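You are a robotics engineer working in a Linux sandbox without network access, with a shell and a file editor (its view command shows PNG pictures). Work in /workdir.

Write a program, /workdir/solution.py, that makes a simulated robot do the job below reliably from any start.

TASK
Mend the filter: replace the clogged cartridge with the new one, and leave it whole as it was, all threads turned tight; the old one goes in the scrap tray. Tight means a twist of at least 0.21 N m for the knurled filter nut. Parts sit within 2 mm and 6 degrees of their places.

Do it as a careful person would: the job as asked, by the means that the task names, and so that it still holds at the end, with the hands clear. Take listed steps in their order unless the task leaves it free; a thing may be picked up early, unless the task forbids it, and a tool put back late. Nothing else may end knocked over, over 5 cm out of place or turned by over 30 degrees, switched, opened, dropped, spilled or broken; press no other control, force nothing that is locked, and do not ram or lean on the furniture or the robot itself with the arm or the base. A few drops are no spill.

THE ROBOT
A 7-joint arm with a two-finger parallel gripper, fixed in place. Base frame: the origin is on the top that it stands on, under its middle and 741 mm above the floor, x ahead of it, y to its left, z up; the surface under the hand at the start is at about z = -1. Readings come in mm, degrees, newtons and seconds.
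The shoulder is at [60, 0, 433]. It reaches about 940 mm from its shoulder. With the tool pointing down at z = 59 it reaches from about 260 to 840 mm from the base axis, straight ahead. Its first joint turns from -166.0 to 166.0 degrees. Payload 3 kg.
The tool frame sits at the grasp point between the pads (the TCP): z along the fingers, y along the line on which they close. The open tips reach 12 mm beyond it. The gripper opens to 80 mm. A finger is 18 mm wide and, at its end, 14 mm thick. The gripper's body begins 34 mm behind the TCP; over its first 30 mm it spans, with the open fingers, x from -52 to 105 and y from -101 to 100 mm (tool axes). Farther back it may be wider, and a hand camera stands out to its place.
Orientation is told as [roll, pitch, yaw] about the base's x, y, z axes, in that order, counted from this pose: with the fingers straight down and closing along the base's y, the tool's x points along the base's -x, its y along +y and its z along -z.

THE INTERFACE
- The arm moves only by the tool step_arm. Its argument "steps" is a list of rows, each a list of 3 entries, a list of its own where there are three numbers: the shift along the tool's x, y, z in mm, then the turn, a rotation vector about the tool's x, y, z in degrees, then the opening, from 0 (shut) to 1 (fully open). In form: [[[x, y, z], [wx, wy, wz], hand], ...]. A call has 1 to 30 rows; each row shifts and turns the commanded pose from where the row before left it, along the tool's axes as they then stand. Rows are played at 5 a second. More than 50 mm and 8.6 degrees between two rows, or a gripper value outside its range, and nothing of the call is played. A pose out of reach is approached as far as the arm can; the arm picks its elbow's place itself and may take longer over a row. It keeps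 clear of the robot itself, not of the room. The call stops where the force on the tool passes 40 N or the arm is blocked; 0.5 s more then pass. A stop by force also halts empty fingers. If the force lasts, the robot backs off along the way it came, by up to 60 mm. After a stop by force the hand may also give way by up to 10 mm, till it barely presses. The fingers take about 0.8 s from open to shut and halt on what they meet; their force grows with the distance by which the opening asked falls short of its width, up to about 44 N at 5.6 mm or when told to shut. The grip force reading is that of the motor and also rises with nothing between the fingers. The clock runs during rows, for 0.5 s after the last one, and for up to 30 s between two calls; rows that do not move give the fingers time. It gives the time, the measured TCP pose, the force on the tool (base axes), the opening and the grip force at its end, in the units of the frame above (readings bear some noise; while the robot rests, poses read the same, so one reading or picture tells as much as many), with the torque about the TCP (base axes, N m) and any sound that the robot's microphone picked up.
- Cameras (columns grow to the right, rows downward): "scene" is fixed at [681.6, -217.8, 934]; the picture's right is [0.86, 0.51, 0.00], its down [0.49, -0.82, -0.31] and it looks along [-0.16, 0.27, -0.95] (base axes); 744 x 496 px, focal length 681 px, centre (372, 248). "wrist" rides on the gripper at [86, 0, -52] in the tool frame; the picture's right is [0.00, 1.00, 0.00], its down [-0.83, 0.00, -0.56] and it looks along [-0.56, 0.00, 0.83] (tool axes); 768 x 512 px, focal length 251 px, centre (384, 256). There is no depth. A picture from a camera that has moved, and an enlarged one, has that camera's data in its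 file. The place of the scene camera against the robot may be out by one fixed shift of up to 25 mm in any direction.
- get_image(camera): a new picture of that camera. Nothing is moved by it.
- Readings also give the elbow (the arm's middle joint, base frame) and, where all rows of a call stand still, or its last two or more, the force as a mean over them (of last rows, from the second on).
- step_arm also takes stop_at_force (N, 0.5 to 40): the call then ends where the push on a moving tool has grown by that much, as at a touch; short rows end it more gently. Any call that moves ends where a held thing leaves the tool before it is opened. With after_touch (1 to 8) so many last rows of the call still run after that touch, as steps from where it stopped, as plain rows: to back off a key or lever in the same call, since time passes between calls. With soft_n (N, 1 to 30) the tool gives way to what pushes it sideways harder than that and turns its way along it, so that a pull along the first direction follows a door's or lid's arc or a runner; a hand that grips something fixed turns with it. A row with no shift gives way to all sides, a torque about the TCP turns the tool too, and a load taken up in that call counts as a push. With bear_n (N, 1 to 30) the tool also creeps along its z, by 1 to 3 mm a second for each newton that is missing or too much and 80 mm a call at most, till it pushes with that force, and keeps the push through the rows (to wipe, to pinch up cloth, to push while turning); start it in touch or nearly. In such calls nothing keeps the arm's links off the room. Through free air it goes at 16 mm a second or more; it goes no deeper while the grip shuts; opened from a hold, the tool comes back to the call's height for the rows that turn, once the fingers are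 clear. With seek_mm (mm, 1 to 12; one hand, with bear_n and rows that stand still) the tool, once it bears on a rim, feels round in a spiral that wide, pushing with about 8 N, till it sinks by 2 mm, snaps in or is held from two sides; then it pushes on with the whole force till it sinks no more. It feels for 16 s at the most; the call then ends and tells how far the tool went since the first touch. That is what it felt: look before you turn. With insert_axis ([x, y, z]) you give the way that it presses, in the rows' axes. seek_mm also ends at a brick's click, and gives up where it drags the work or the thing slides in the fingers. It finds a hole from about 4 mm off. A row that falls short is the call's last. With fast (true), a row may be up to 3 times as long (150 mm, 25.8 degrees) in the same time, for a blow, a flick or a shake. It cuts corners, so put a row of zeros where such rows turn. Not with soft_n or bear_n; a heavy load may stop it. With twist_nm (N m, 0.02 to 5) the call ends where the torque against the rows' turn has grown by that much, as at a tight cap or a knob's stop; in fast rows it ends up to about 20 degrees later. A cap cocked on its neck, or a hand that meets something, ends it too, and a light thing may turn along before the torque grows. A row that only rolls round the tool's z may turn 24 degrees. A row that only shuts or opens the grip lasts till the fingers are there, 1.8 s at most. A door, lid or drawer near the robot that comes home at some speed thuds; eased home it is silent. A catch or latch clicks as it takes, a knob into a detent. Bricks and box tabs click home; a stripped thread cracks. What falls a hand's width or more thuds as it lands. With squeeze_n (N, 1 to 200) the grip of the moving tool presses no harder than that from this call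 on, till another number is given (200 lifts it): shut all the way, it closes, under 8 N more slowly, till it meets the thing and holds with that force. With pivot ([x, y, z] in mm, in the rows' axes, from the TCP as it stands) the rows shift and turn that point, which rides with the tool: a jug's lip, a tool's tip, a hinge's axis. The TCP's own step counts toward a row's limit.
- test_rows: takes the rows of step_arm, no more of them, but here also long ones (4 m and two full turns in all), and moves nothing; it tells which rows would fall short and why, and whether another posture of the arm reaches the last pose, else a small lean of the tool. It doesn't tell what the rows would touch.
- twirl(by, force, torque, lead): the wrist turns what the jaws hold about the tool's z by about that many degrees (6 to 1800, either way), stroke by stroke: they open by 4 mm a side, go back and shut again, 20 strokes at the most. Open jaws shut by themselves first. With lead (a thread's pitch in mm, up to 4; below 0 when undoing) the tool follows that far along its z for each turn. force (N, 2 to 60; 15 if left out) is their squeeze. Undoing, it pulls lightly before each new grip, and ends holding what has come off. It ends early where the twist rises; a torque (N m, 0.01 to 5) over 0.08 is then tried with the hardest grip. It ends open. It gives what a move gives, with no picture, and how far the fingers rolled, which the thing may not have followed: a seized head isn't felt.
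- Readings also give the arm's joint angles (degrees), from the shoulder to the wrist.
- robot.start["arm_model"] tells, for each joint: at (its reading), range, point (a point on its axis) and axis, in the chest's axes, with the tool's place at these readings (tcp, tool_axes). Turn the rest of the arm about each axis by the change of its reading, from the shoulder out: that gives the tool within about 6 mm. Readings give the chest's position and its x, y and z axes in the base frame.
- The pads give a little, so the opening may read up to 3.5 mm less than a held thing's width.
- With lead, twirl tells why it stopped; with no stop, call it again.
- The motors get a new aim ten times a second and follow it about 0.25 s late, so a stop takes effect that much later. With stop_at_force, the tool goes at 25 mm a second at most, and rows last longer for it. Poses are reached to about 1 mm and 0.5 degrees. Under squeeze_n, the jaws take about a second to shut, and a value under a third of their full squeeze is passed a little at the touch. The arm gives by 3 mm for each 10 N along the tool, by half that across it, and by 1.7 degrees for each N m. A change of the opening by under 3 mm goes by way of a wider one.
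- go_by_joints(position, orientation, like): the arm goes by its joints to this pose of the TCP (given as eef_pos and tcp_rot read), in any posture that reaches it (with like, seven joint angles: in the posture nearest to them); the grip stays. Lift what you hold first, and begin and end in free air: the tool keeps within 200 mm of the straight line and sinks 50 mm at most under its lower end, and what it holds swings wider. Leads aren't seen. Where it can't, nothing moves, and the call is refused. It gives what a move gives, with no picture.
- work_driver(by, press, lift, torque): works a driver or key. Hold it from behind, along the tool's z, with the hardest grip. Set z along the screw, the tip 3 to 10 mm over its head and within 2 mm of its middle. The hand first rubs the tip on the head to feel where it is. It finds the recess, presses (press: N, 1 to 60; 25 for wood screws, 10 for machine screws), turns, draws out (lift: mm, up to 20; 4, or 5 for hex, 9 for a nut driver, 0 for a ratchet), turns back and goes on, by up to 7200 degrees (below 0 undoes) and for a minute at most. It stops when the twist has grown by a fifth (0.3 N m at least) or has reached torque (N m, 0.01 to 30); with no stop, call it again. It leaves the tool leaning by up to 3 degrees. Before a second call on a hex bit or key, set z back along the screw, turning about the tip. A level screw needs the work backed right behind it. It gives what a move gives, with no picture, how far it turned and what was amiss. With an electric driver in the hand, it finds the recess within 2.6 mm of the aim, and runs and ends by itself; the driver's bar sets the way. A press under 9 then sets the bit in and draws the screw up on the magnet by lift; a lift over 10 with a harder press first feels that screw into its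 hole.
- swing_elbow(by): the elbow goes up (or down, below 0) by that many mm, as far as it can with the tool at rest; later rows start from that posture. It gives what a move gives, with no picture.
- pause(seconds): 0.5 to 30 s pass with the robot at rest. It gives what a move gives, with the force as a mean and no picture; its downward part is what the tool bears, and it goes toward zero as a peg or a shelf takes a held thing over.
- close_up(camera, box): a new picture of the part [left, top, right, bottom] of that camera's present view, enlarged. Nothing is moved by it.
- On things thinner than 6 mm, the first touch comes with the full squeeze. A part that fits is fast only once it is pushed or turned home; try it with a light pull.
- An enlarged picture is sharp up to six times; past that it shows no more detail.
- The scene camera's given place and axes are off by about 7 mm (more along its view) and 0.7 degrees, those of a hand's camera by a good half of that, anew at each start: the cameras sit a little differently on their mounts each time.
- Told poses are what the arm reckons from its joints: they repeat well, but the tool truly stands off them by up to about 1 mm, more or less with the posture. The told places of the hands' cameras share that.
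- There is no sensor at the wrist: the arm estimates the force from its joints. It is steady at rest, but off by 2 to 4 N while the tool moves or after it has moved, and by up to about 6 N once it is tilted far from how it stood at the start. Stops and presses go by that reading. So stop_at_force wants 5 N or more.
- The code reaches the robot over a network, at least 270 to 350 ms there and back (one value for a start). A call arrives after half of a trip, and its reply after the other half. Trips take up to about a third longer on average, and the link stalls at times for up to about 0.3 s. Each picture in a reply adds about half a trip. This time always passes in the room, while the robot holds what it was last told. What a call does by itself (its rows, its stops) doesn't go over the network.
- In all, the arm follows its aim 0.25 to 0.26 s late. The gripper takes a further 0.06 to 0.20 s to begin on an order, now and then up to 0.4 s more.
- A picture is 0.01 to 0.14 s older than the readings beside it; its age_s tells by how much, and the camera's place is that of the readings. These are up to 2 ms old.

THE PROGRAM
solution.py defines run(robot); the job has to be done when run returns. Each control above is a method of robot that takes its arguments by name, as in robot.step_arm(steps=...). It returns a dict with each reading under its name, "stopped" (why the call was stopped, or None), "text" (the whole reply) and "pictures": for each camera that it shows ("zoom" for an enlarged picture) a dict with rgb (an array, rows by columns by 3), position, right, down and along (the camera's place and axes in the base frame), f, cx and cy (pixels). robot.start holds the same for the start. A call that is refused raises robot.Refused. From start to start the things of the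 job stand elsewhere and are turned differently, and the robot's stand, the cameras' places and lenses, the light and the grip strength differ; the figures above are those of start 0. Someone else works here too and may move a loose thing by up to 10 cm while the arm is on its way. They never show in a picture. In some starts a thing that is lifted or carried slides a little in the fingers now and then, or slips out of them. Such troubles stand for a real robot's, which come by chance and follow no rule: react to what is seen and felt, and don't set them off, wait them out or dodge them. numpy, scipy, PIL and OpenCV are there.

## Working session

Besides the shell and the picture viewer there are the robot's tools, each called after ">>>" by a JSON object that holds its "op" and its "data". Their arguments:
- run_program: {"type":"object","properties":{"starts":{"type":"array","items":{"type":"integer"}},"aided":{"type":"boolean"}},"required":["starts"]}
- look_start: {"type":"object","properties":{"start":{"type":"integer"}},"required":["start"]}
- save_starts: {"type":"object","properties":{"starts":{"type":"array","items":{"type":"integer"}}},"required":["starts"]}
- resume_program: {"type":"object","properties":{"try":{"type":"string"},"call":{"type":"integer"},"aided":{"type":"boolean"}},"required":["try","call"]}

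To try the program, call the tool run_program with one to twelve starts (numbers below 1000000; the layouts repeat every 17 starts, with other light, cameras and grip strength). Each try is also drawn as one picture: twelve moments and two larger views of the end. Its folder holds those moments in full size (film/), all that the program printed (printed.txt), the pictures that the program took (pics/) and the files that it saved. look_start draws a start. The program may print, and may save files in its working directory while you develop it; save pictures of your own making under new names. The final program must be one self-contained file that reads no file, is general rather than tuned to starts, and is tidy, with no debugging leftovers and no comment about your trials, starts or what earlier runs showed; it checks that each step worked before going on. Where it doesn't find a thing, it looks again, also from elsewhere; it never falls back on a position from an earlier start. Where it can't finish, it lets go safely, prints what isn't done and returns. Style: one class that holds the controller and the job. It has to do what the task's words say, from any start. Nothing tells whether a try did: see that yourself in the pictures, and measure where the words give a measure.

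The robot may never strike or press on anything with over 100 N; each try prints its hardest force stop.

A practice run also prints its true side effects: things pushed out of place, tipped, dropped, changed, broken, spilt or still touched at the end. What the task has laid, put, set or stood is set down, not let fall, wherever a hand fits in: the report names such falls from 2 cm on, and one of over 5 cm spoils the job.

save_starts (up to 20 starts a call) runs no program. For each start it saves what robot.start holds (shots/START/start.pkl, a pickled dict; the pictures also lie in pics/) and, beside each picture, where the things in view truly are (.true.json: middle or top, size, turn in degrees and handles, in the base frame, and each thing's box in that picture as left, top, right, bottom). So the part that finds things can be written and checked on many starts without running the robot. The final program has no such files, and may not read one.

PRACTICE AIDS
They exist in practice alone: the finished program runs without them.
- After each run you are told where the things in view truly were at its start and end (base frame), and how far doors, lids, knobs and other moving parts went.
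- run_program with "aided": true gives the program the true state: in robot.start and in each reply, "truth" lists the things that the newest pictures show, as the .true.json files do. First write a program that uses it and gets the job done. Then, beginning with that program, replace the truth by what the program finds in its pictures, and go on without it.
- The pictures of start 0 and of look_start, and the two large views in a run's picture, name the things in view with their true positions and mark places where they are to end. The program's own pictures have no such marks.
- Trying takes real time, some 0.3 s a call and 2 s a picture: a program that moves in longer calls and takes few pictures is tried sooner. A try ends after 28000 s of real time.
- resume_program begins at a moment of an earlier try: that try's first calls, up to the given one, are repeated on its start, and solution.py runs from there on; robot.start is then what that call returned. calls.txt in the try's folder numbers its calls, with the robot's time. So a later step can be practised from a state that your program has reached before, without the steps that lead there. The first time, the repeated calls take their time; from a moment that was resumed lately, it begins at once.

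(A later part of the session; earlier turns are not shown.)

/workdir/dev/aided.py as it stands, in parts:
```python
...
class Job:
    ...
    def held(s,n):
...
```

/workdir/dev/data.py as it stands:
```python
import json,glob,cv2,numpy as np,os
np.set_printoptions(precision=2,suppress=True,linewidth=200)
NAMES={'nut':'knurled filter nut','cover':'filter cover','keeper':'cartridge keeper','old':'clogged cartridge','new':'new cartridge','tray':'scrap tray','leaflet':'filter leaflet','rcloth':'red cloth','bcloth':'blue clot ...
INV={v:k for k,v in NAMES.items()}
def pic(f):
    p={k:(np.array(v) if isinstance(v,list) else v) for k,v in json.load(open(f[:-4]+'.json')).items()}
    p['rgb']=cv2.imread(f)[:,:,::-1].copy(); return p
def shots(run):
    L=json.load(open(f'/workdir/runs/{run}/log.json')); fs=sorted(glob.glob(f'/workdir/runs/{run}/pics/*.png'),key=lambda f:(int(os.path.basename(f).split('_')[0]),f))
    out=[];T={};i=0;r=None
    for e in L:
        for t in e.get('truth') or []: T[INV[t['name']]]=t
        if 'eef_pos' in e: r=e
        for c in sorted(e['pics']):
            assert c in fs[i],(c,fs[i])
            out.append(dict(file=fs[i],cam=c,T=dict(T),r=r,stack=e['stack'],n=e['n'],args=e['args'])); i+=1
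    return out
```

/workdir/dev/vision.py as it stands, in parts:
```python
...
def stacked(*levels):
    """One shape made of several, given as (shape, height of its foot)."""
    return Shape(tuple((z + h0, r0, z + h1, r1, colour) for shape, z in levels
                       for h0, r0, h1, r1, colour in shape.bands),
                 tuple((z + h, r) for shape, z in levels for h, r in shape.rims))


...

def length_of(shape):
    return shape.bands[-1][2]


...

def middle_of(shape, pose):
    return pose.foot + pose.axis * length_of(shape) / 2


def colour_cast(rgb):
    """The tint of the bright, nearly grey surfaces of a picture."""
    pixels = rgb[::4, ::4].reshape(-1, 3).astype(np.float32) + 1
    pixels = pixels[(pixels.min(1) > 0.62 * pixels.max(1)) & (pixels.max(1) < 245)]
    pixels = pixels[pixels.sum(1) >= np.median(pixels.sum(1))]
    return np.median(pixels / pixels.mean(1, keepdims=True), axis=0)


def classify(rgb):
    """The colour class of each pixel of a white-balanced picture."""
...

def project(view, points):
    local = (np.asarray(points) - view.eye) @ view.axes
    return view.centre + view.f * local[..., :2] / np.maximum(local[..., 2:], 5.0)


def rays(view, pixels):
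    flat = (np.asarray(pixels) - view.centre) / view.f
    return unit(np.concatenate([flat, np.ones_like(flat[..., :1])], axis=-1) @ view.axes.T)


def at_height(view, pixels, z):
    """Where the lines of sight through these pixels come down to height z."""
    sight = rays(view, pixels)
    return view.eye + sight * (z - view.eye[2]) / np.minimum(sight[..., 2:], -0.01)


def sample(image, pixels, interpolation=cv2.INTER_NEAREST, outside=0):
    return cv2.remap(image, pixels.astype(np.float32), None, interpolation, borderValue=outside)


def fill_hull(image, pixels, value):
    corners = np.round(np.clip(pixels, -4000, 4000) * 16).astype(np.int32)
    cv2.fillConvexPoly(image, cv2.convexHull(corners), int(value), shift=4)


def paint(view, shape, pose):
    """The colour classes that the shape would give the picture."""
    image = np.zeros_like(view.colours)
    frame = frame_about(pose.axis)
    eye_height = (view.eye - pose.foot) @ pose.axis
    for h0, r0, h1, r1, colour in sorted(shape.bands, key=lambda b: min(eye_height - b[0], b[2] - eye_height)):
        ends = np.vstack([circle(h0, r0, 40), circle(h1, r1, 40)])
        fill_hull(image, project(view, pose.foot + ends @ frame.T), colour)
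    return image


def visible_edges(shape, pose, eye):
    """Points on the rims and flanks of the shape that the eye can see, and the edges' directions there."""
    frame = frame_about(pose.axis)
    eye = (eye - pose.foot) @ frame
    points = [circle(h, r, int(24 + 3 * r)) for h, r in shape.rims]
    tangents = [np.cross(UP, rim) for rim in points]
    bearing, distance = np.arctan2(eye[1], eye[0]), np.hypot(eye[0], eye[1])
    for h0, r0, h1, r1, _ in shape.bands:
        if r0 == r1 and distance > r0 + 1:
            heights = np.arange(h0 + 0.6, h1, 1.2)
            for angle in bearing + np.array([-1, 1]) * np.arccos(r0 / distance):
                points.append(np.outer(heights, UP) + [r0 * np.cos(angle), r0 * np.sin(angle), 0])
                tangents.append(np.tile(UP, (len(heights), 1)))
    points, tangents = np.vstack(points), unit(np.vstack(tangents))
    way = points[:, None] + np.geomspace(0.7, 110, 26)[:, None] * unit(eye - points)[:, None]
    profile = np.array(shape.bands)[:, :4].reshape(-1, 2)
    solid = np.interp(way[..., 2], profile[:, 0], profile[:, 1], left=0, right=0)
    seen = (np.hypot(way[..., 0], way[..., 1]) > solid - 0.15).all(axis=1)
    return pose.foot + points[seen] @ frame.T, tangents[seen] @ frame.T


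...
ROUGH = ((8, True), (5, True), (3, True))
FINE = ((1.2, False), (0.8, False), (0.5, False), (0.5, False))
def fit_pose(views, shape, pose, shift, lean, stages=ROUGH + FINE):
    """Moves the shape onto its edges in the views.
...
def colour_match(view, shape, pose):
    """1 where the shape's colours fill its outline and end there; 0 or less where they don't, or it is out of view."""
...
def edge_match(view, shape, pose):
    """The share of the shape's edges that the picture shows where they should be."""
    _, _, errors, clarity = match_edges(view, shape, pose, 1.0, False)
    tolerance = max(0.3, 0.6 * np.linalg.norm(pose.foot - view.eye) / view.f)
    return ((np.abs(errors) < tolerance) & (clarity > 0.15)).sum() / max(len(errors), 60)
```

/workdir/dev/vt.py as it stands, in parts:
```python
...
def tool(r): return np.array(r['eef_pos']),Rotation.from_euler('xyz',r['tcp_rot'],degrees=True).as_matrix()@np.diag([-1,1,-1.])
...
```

View /workdir/m.png

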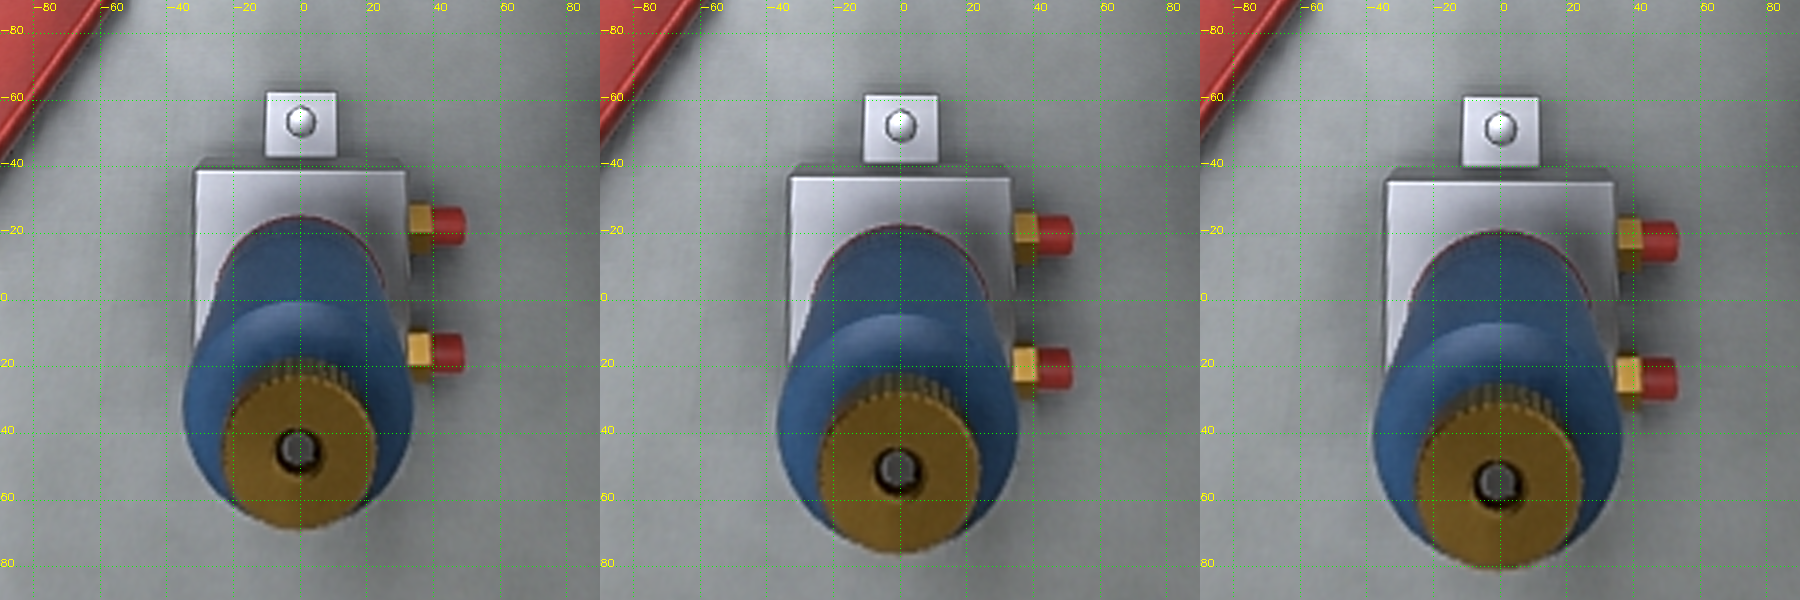

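```bash
cd /workdir/dev && python3 - <<'E'
v=open('vision.py').read()
head='''"""Replaces the clogged cartridge of the filter, guided by the wrist camera and by touch.

The nut is unscrewed; nut, cover and keeper are set aside; the old cartridge is put in the scrap tray; then the new
cartridge, keeper, cover and nut go on the rod, and the nut is turned tight. Each step begins by looking at its part
and is repeated until the part is seen where it belongs.

Lengths are in mm and angles in degrees, in the base frame unless said otherwise. A stance is a pose of the tool whose
fingers close level: [x, y, z, pitch, yaw], with the yaw counted on past 180 as the wrist winds.
"""
from collections import namedtuple
from itertools import product

import cv2
import numpy as np
from scipy import ndimage
from scipy.optimize import least_squares
from scipy.spatial import cKDTree
from scipy.spatial.transform import Rotation

Pose = namedtuple("Pose", "foot axis")
View = namedtuple("View", "rgb colours hidden eye axes f centre")
Tray = namedtuple("Tray", "middle axes")
Grasp = namedtuple("Grasp", "stance width opening")
Hold = namedtuple("Hold", "part pose grasp")  # pose: in the tool's frame

# A part is round about its axis.
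#   bands: its outline from the foot up, as (height, radius, height, radius, colour)
#   rims:  the circles that show as edges, as (height, radius)
#   seat:  the z of its foot in the whole filter
#   grip:  the height of the TCP over its foot when it is taken from above
#   waist: the height at which the pads take it otherwise
#   lying: its tilt when it rests on its side
Part = namedtuple("Part", "name colour bands rims seat grip waist lying")

PLAIN, RED, ORANGE, BRASS, OLIVE, BLUE = range(6)

NUT = Part("filter nut", BRASS, seat=98, grip=15, waist=10.5, lying=90,
           bands=((0, 8.5, 5, 8.5, BRASS), (5, 14.7, 15.2, 14.7, BRASS), (15.2, 14.7, 16, 14, BRASS)),
           rims=((0, 4.3), (0, 8.5), (5, 8.5), (5.6, 14.7), (15.2, 14.7), (16, 5.3)))
COVER = Part("filter cover", BLUE, seat=24, grip=62, waist=50, lying=90,
             bands=((0, 25, 70, 25, BLUE), (70, 25, 73, 23.8, BLUE), (73, 23.8, 74, 4.6, BLUE)),
             rims=((0, 22.6), (0, 25), (73, 23.8), (74, 4.6)))
KEEPER = Part("cartridge keeper", ORANGE, seat=77, grip=17, waist=4, lying=116,
              bands=((0, 16.5, 4, 16.5, ORANGE), (4, 11, 15, 11, ORANGE)),
              rims=((0, 4.6), (0, 16.5), (4, 16.5), (4, 11), (15, 11), (15, 4.6)))
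NEW = Part("new cartridge", BRASS, seat=31, grip=47.5, waist=30, lying=90,
           bands=((0, 16, 4, 16, PLAIN), (4, 15.3, 42, 15.3, BRASS), (42, 16, 46, 16, PLAIN)),
           rims=((0, 4.6), (0, 16), (4, 16), (42, 16), (46, 16), (46, 4.6)))
OLD = NEW._replace(name="clogged cartridge", colour=OLIVE, bands=tuple((*band[:4], OLIVE) for band in NEW.bands))
SHUT_FILTER = COVER._replace(
    bands=COVER.bands + tuple((74 + h0, r0, 74 + h1, r1, colour) for h0, r0, h1, r1, colour in NUT.bands),
    rims=COVER.rims + tuple((74 + h, r) for h, r in NUT.rims))

UP = np.array([0.0, 0.0, 1.0])
RISE = np.array([0.0, 0.0, 1.0, 0.0, 0.0])
FINGERS_DOWN = np.diag([-1.0, 1.0, -1.0])

TABLE_Z = -1.0
TRAY_SIZE = np.array([110.0, 90.0])
TRAY_FLOOR_Z, TRAY_RIM_Z = 3.0, 21.0
ROD_TOP_Z = 111.0
THREAD_START_Z = 106.0  # the foot of a nut that only rests on the rod
THREAD_PITCH = 1.25
FILTER_BASE = (((-40, -32, 0), (40, 32, 23)), ((-61, -11, 0), (61, 11, 5)),  # boxes about the rod
               ((-27, 32, 4), (-13, 52, 19)), ((13, 32, 4), (27, 52, 19)))
RED_PLUGS = ((-20, 46, 14), (20, 46, 14))

SHOULDER = np.array([60.0, 0.0, 433.0])
FULL_OPENING = 80.0
YAW_RANGE = (-100, 190)
STROKE = (-100, 125)  # the yaws between which the nut is turned
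TRAVEL_MARGIN = 13.0
TRAVEL_Z = 110.0  # the empty hand passes over any loose part at this height
SURVEY_Z = 325.0
TOUCH_N = 6
SEATED_NM, TIGHT_NM = 0.3, 0.45  # well over the 0.21 N m asked for, as the torque is only estimated
ATTEMPTS = 14


# Geometry

def unit(vectors):
    return vectors / np.maximum(np.linalg.norm(vectors, axis=-1, keepdims=True), 1e-9)


def distance(first, second):
    return np.linalg.norm(np.subtract(first, second), axis=-1)


def tilt_of(axis):
    return np.degrees(np.arccos(np.clip(axis[..., 2], -1, 1)))


def turned_axes(yaw):
    return Rotation.from_rotvec(yaw * UP, degrees=True).as_matrix()


def tool_axes(pitch, yaw):
    return turned_axes(yaw) @ Rotation.from_rotvec([0, pitch, 0], degrees=True).as_matrix() @ FINGERS_DOWN


def frame_about(axis):
    """Right-handed axes (as columns) whose third is the given one."""
    first = unit(np.cross([0.0, 1.0, 0.0] if abs(axis[1]) < 0.9 else [1.0, 0.0, 0.0], axis))
    return np.column_stack([first, np.cross(axis, first), axis])


def seen_from(pose, origin, axes):
    return Pose((pose.foot - origin) @ axes, pose.axis @ axes)


def circle(height, radius, count):
    angles = np.linspace(0, 2 * np.pi, count, endpoint=False)
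    return np.column_stack([radius * np.cos(angles), radius * np.sin(angles), np.full(count, height)])


def lattice(low, high, spacing):
    """Points that fill a box."""
    ticks = [np.linspace(a, b, 1 + int(np.ceil((b - a) / spacing))) for a, b in zip(low, high)]
    return np.stack(np.meshgrid(*ticks, indexing="ij"), axis=-1).reshape(-1, len(low))


def corners_of(box):
    return np.array(list(product(*np.transpose(box))))


def length_of(part):
    return part.bands[-1][2]


def radius_of(part):
    return max(band[1] for band in part.bands)


def middle_of(part, pose):
    return pose.foot + pose.axis * length_of(part) / 2


def flipped(part, pose):
    return Pose(pose.foot + pose.axis * length_of(part), -pose.axis)


def surface_of(part, pose):
    rings = [circle(h, r, 20) for h0, r0, h1, r1, _ in part.bands
             for h, r in np.linspace((h0, r0), (h1, r1), 2 + int((h1 - h0) / 12))]
    return pose.foot + np.vstack(rings) @ frame_about(pose.axis).T


def walls_of(tray):
    points = lattice([*-TRAY_SIZE / 2, 9], [*TRAY_SIZE / 2, TRAY_RIM_Z], 6)
    return tray.middle + points[(np.abs(points[:, :2]) > TRAY_SIZE / 2 - 1).any(axis=1)] * [0.98, 0.98, 1] @ tray.axes.T


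def within_tray(tray, point):
    return (np.abs((point - tray.middle) @ tray.axes)[:2] < TRAY_SIZE / 2).all()


def clearance(boxes, stance, points):
    """The least distance between boxes that ride with the tool and the points."""
    local = ((points - stance[:3]) @ tool_axes(*stance[3:])).T
    outside = np.maximum(0, np.maximum(boxes[:, 0, :, None] - local, local - boxes[:, 1, :, None]))
    return np.sqrt((outside ** 2).sum(axis=1).min(initial=1e6))


def clear_height(boxes, stance, points):
    """The lowest z at which a stance keeps the travel margin to the points and the table."""
    corners = np.vstack([corners_of(box) for box in boxes])
    lowest = TABLE_Z + TRAVEL_MARGIN - (corners @ tool_axes(*stance[3:])[2]).min()
    z = SURVEY_Z
    while z > lowest:
        spare = clearance(boxes, np.r_[stance[:2], z, stance[3:]], points) - TRAVEL_MARGIN
        if spare < 1.5:
            return z
        z -= spare
    return lowest


def in_reach(stance):
    wrist = stance[:3] - 207 * tool_axes(*stance[3:])[:, 2]
    return distance(wrist, SHOULDER) < 790 and min(np.hypot(*wrist[:2]), np.hypot(*stance[:2])) > 270


def subdivide(stances, step, turn):
    """The stances, no farther apart than `step` and `turn`, that lead from the first through the others."""
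    legs = np.diff(stances, axis=0)
    rows = np.maximum(np.linalg.norm(legs[:, :3], axis=1) / step, np.linalg.norm(legs[:, 3:], axis=1) / turn)
    marks = np.r_[0, np.cumsum(rows + 1e-9)]
    ticks = np.linspace(0, marks[-1], 1 + int(np.ceil(marks[-1])))[1:]
    return np.column_stack([np.interp(ticks, marks, column) for column in np.transpose(stances)])


def best_release(part, held, boxes):
    """The pitch at which a part, posed so in the tool's frame, is best set down, and the cost of that.

    The cost is 0 for standing it upright; it grows for lying or upside down, and with what is left to tip or sink.
    """
    pitches = np.arange(-50, 58.1, 0.5)
    ups = np.column_stack([np.sin(np.radians(pitches)), 0 * pitches, -np.cos(np.radians(pitches))])
    tilts = np.degrees(np.arccos(np.clip(ups @ held.axis, -1, 1)))
    corners = np.vstack([corners_of(box) for box in boxes])
    sink = np.maximum(0, (surface_of(part, held) @ ups.T).min(axis=0) - (corners @ ups.T).min(axis=0))
    settles_from = 0.6 * np.degrees(np.arctan2(part.bands[0][1], length_of(part) / 2))
    costs = np.min([np.abs(tilts - rest) + rank * settles_from for rank, rest in enumerate((0, part.lying, 180))], 0)
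    costs += 0.15 * sink ** 2 + 0.02 * np.abs(pitches)
    return pitches[costs.argmin()], costs.min()


# Pictures

'''
body=v[v.index('def colour_cast'):]
body=body.replace('shape, pose','part, pose').replace('shape.bands','part.bands').replace('shape.rims','part.rims').replace('length_of(shape)','length_of(part)').replace("the shape","the part")
body=body.replace("bearing, distance = ","bearing, away = ").replace("and distance > r0","and away > r0").replace("r0 / distance","r0 / away")
body=body.replace('''def project(view''','''def remounted(view, mount):
    """The view with its camera shifted along and turned about its own axes by the six numbers of `mount`."""
    turn = Rotation.from_rotvec(mount[3:], degrees=True).as_matrix()
    return view._replace(eye=view.eye + view.axes @ mount[:3], axes=view.axes @ turn)


def project(view''')
body=body.replace('''def sample(''','''def triangulate(first, first_pixels, second, second_pixels):
    """The points where pairs of lines of sight pass each other, and by how much they miss."""
    a, b = rays(first, first_pixels), rays(second, second_pixels)
    base, normal = second.eye - first.eye, np.cross(a, b)
    depth = (np.cross(base, b) * normal).sum(axis=-1) / np.maximum((normal ** 2).sum(axis=-1), 1e-9)
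    miss = unit(normal) @ base
    return first.eye + a * depth[..., None] + unit(normal) * miss[..., None] / 2, np.abs(miss)


def sample(''')
body=body.replace('def paint(','# Fitting a part to pictures\n\ndef paint(')
tail='''

def likeness(views, part, pose):
    return np.mean([colour_match(view, part, pose) + edge_match(view, part, pose) for view in views]) / 2


def identify_pose(views, part, middle):
    """The pose that best explains the views, of a part that may lie any way round, and its likeness."""
    axes = [UP, -UP, *circle(0, 1, 8), *circle(0.77, 0.64, 4), *circle(-0.6, 0.8, 5)]
    poses = [fit_pose(views, part, Pose(middle - axis * length_of(part) / 2, axis), 20, 30, ((14, True),) + ROUGH)
             for axis in unit(np.array(axes))]
    poses.sort(key=lambda pose: -sum(colour_match(view, part, pose) for view in views))
    starts = poses[:4] + [flipped(part, pose) for pose in poses[:2]]
    poses = [fit_pose(views, part, pose, 20, 30, ROUGH[1:] + FINE[:1] + FINE) for pose in starts]
    scores = [likeness(views, part, pose) - 0.05 * max(0, TABLE_Z - 2 - surface_of(part, pose)[:, 2].min())
              for pose in poses]
    return poses[np.argmax(scores)], max(scores)


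def fit_mount(views, rod):
    """How the wrist camera sits on its mount, and where the rod stands, from views all round the shut filter."""
    def misfit(guess):
        errors = [guess[:3] / 10, guess[3:6] / 0.5]
        for view, seen in zip(views, sightings):
            view = remounted(view, guess[:6])
            point = view.eye + view.axes @ (seen.foot + 80 * seen.axis)
            errors += [(point - [*guess[6:], COVER.seat + 80]) / 0.3, np.degrees(view.axes @ seen.axis)[:2] / 0.3]
        return np.concatenate(errors)

    best = np.r_[np.zeros(6), rod]
    for _ in range(2):
        sightings = []
        for view in (remounted(view, best[:6]) for view in views):
            pose = Pose(np.r_[best[6:], COVER.seat], UP)
            pose = fit_pose([view], SHUT_FILTER, pose, 30, 0.01, ((20, True), (14, True)) + ROUGH)
            sightings.append(seen_from(fit_pose([view], SHUT_FILTER, pose, 20, 1), view.eye, view.axes))
        best = least_squares(misfit, best, loss="soft_l1").x
    return best[:6], best[6:]


# Finding things in wide views

def patches(view, colour):
    """The outlines of the picture's patches of one colour."""
    mask = ((view.colours == colour) & (view.hidden == 0)).astype(np.uint8)
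    for operation in (cv2.MORPH_CLOSE, cv2.MORPH_OPEN):
        mask = cv2.morphologyEx(mask, operation, np.ones((3, 3), np.uint8))
    outlines, _ = cv2.findContours(mask, cv2.RETR_EXTERNAL, cv2.CHAIN_APPROX_NONE)
    return [outline[:, 0].astype(np.float32) for outline in outlines if cv2.contourArea(outline) > 25]


def sightings_of(part, first, second):
    """The places where both views show something of the part's colour and about its size."""
    size = 2 * radius_of(part) * max(length_of(part), 1.5 * radius_of(part))
    places = []
    for a, b in product(patches(first, part.colour), patches(second, part.colour)):
        place, miss = triangulate(first, a.mean(axis=0), second, b.mean(axis=0))
        areas = [cv2.contourArea(outline) * ((place - view.eye) @ view.axes[:, 2]) ** 3
                 / distance(place, view.eye) / view.f ** 2 for view, outline in ((first, a), (second, b))]
        if miss < 12 and -20 < place[2] < 160 and 0.15 * size < min(areas) and max(areas) < 3.5 * size:
            places.append(place)
    return places


def find_filter(first, second):
    """Where the rod of the shut filter stands. A drawing of it doesn't fit from two sides."""
    rod, best = None, 0.55
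    for place in sightings_of(COVER, first, second):
        pose = Pose(place - length_of(COVER) / 2 * UP, UP)
        pose = fit_pose([first, second], SHUT_FILTER, pose, 30, 0.01, ((14, True),) + ROUGH)
        score = min(colour_match(view, SHUT_FILTER, pose) for view in (first, second))
        if score > best and abs(pose.foot[2] - COVER.seat) < 30:
            rod, best = pose.foot[:2], score
    return rod


def filter_base(views, rod):
    """Points that fill the filter's base and rod; the red plugs tell which way the base faces."""
    origin = np.r_[rod, 0]
    probes = np.vstack([plug + lattice((-4, -4, 0), (4, 4, 0), 2) for plug in RED_PLUGS])
    axes = max((turned_axes(yaw) for yaw in range(0, 360, 2)), key=lambda axes: sum(
        (sample(view.colours, project(view, [origin + probes @ axes.T])) == RED).sum() for view in views))
    boxes = FILTER_BASE + (((-4, -4, 23), (4, 4, ROD_TOP_Z)), ((-18, -18, 31), (18, 18, 31)))
    return origin + np.vstack([lattice(*box, 10) for box in boxes]) @ axes.T


def find_leaflet(first, second):
    """Points that cover the leaflet's leaning face, found from the print that both views show; none if it is absent."""
    detector = cv2.SIFT_create(contrastThreshold=0.015)
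    (a, a_codes), (b, b_codes) = (
        detector.detectAndCompute(cv2.convertScaleAbs(view.rgb[..., 1]), 1 - view.hidden) for view in (first, second))
    pairs = cv2.BFMatcher(crossCheck=True).match(a_codes, b_codes)
    points, miss = triangulate(first, [a[pair.queryIdx].pt for pair in pairs],
                               second, [b[pair.trainIdx].pt for pair in pairs])
    points = points[(miss < 2.5) & (points[:, 2] > 10) & (points[:, 2] < 290) & (distance(points, first.eye) < 800)]
    face = np.empty((0, 3))
    for trio in np.random.default_rng(0).choice(points, (400, 3)) if len(points) else ():
        normal = unit(np.cross(trio[1] - trio[0], trio[2] - trio[0]))
        near = points[np.abs((points - trio[0]) @ normal) < 3]
        if len(near) > len(face) and 0.1 < abs(normal[2]) < 0.8:
            face = near
    if len(face) < 15:
        return face[:0]
    middle = face.mean(axis=0)
    normal = np.linalg.svd(face - middle)[2][2]
    along = unit(np.cross(UP, normal))
    slope = np.cross(normal, along)
    spread = (face - middle) @ along
    grid = lattice((spread.min() - 70, -middle[2]), (spread.max() + 70, 270 - middle[2]), 12)
    return middle + grid @ [along, slope / slope[2]]


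def find_tray(view):
    for outline in patches(view, RED):
        rim = at_height(view, outline, TRAY_RIM_Z - 2)[:, :2].astype(np.float32)
        middle, size, yaw = cv2.minAreaRect(rim)
        if size[0] < size[1]:
            size, yaw = size[::-1], yaw + 90
        if np.abs(size - TRAY_SIZE).max() < 10 and cv2.contourArea(cv2.convexHull(rim)) > 0.88 * np.prod(size):
            return Tray(np.r_[middle, 0], turned_axes(yaw))
    return None


def bare_spots(views, rod):
    """Spots of bare table round the filter, and how far each lies from the table's edge."""
    cell = 4
    ticks = np.arange(-440, 441, cell)
    grid = np.dstack([*np.meshgrid(rod[0] + ticks, rod[1] + ticks), np.full((len(ticks),) * 2, TABLE_Z)])
    seen, smooth = np.zeros((2, *grid.shape[:2]), bool)
    for view in views:
        pixels = project(view, grid)
        shade = np.log(8 + sample(cv2.GaussianBlur(view.rgb.mean(axis=2), (0, 0), 1), pixels, cv2.INTER_LINEAR))
        busy = (ndimage.gaussian_gradient_magnitude(shade, 0.8) > 0.025) | (sample(view.colours, pixels) != PLAIN)
        smooth |= ~ndimage.binary_dilation(busy | (sample(view.hidden, pixels, outside=1) > 0), iterations=3)
    regions, _ = ndimage.label(smooth)
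    beside_filter = smooth & (distance(grid[..., :2], rod) < 110)
    table = np.isin(regions, regions[beside_filter])
    outline = np.zeros(table.shape, np.uint8)
    fill_hull(outline, np.argwhere(table | beside_filter)[:, ::-1], 1)
    spots = ndimage.distance_transform_edt(table) * cell > 20
    spots[np.arange(len(ticks)) % 3 > 0] = spots[:, np.arange(len(ticks)) % 3 > 0] = False
    return grid[spots], ndimage.distance_transform_edt(outline)[spots] * cell
'''
open('p1.py','w').write(head+body+tail)
E
cat > t7.py <<'E'
from data import *
from p1 import *
import pickle,time
from vt import tool,grid
C=pickle.load(open('cal.pkl','rb'))
def mk(e,cast,m):
    p=pic(e['file']); rgb=p['rgb'].astype(np.float32)/cast
    v=remounted(View(rgb,classify(rgb),np.zeros(rgb.shape[:2],np.uint8),p['position'],np.column_stack([p['right'],p['down'],p['along']]),p['f'],np.array([p['cx'],p['cy']])-.5),m)
    P,R=tool(e['r']); w=e['r']['width']/2
    for s in (-1,1):
        for b in (((-10,w-.5,-10),(10,w+15,13)),((-11,w+3,-24),(11,w+21,-10)),((-11,w+3,-40),(11,w+28,-24)),((-35,0,-60),(35,102,-34))):
            fill_hull(v.hidden,project(v,P+corners_of(b)*[1,s,1]@R.T),1)
    return v
ims=[]
for s,(cast,x) in C.items():
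    S=shots(f'009_start{s}'); t=time.time()
    V0=[mk(e,cast,np.zeros(6)) for e in S[1:4]]; V=[mk(e,cast,x[:6]) for e in S[1:4]]; T=S[10]['T']
    print(s,[None if r is None else r-x[6:] for r in (find_filter(*V0[:2]),find_filter(*V0[1:]))],end=' ')
    for a in (V0[:2],V0[1:],V[1:]):
        L=find_leaflet(*a)
        if len(L) and 'leaflet' in T:
            q=(L-[*T['leaflet']['centre'][:2],0])@turned_axes(T['leaflet']['yaw']); d=q[:,1]-(-96.5+q[:,2]*.51); print(np.round([q[:,0].min(),q[:,0].max(),d.min(),d.max()]),end='')
        else: print(len(L),end=' ')
    tr=find_tray(V[2]); print(tr and tr.middle[:2]-T['tray']['centre'][:2],[np.round(p-T['new']['centre']) for p in sightings_of(NEW,*V[1:]) if distance(p,T['new']['centre'])<30],len(sightings_of(NEW,*V[1:])),round(time.time()-t,1))
    sp,ed=bare_spots(V[1:],x[6:]); v=V[2]; im=np.clip(v.rgb[:,:,::-1]*1.3,0,255).astype(np.uint8).copy(); im[v.hidden>0]//=2
    for P,c in ((L,None),(sp,ed),(walls_of(tr),None),(filter_base(V[1:],x[6:]),None)):
        for i,q in enumerate(project(v,P)): cv2.circle(im,tuple(q.astype(int)),0 if c is None else 1,(255,0,255) if c is None else (0,min(255,int(c[i])),255-min(255,int(c[i]))),-1)
    ims.append(cv2.resize(im,(600,400),interpolation=cv2.INTER_AREA))
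grid(ims,3)
E
python3 t7.py
```

```text
0 [array([9.03, 4.03]), array([4.92, 2.7 ])] [-273.  131.   10.   27.][-270.  139.    6.   43.][-267.  139.    2.   18.][1.09 1.95] [array([  2.,  -0., -27.])] 4 0.6
2 [array([6.25, 2.45]), array([ 1.23, -0.34])] [-273.   87.    5.   35.][-272.  247.   -1.   24.][-269.  249.   -3.   13.][-1.1   1.79] [] 3 0.7
4 [array([6.08, 3.74]), array([5.56, 2.53])] [-271.  134.    0.   21.][-271.   93.    1.   20.][-274.   90.   -4.   18.][-0.45  0.89] [array([ -1.,   1., -17.])] 2 0.6
5 [array([-2.57, -4.02]), array([-0.73, -3.58])] 0 [-271.  138.  -17.   12.][-266.  149.   -4.   13.][ 0.1  -0.81] [array([  0.,  -2., -27.])] 2 0.5
8 [array([0.37, 3.79]), array([-0.25,  2.91])] [-273.   80.   -3.   17.][-280.  277.   -9.   11.][-273.  284.   -8.   10.][-0.41  1.4 ] [] 3 0.6
9 [array([-6.25, -1.3 ]), array([-2.62, -0.43])] 0 [-227.  259.  -11.   17.][-219.  260.   -2.   11.][-0.34  0.36] [array([-8., -9.,  2.])] 5 0.6
13 [array([-0.35, -1.81]), array([ 1.24, -1.78])] 0 [-269.  269.   -3.   17.][-266.  270.   -4.   17.][1.32 0.07] [array([-7., -3., -4.])] 5 0.6
14 [array([6.8 , 0.54]), array([ 6.09, -0.06])] 0 [-266.  203.   -0.   27.][-267.  196.   -5.   15.][ 0.49 -1.48] [array([  0.,  -1., -14.])] 5 0.6
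```

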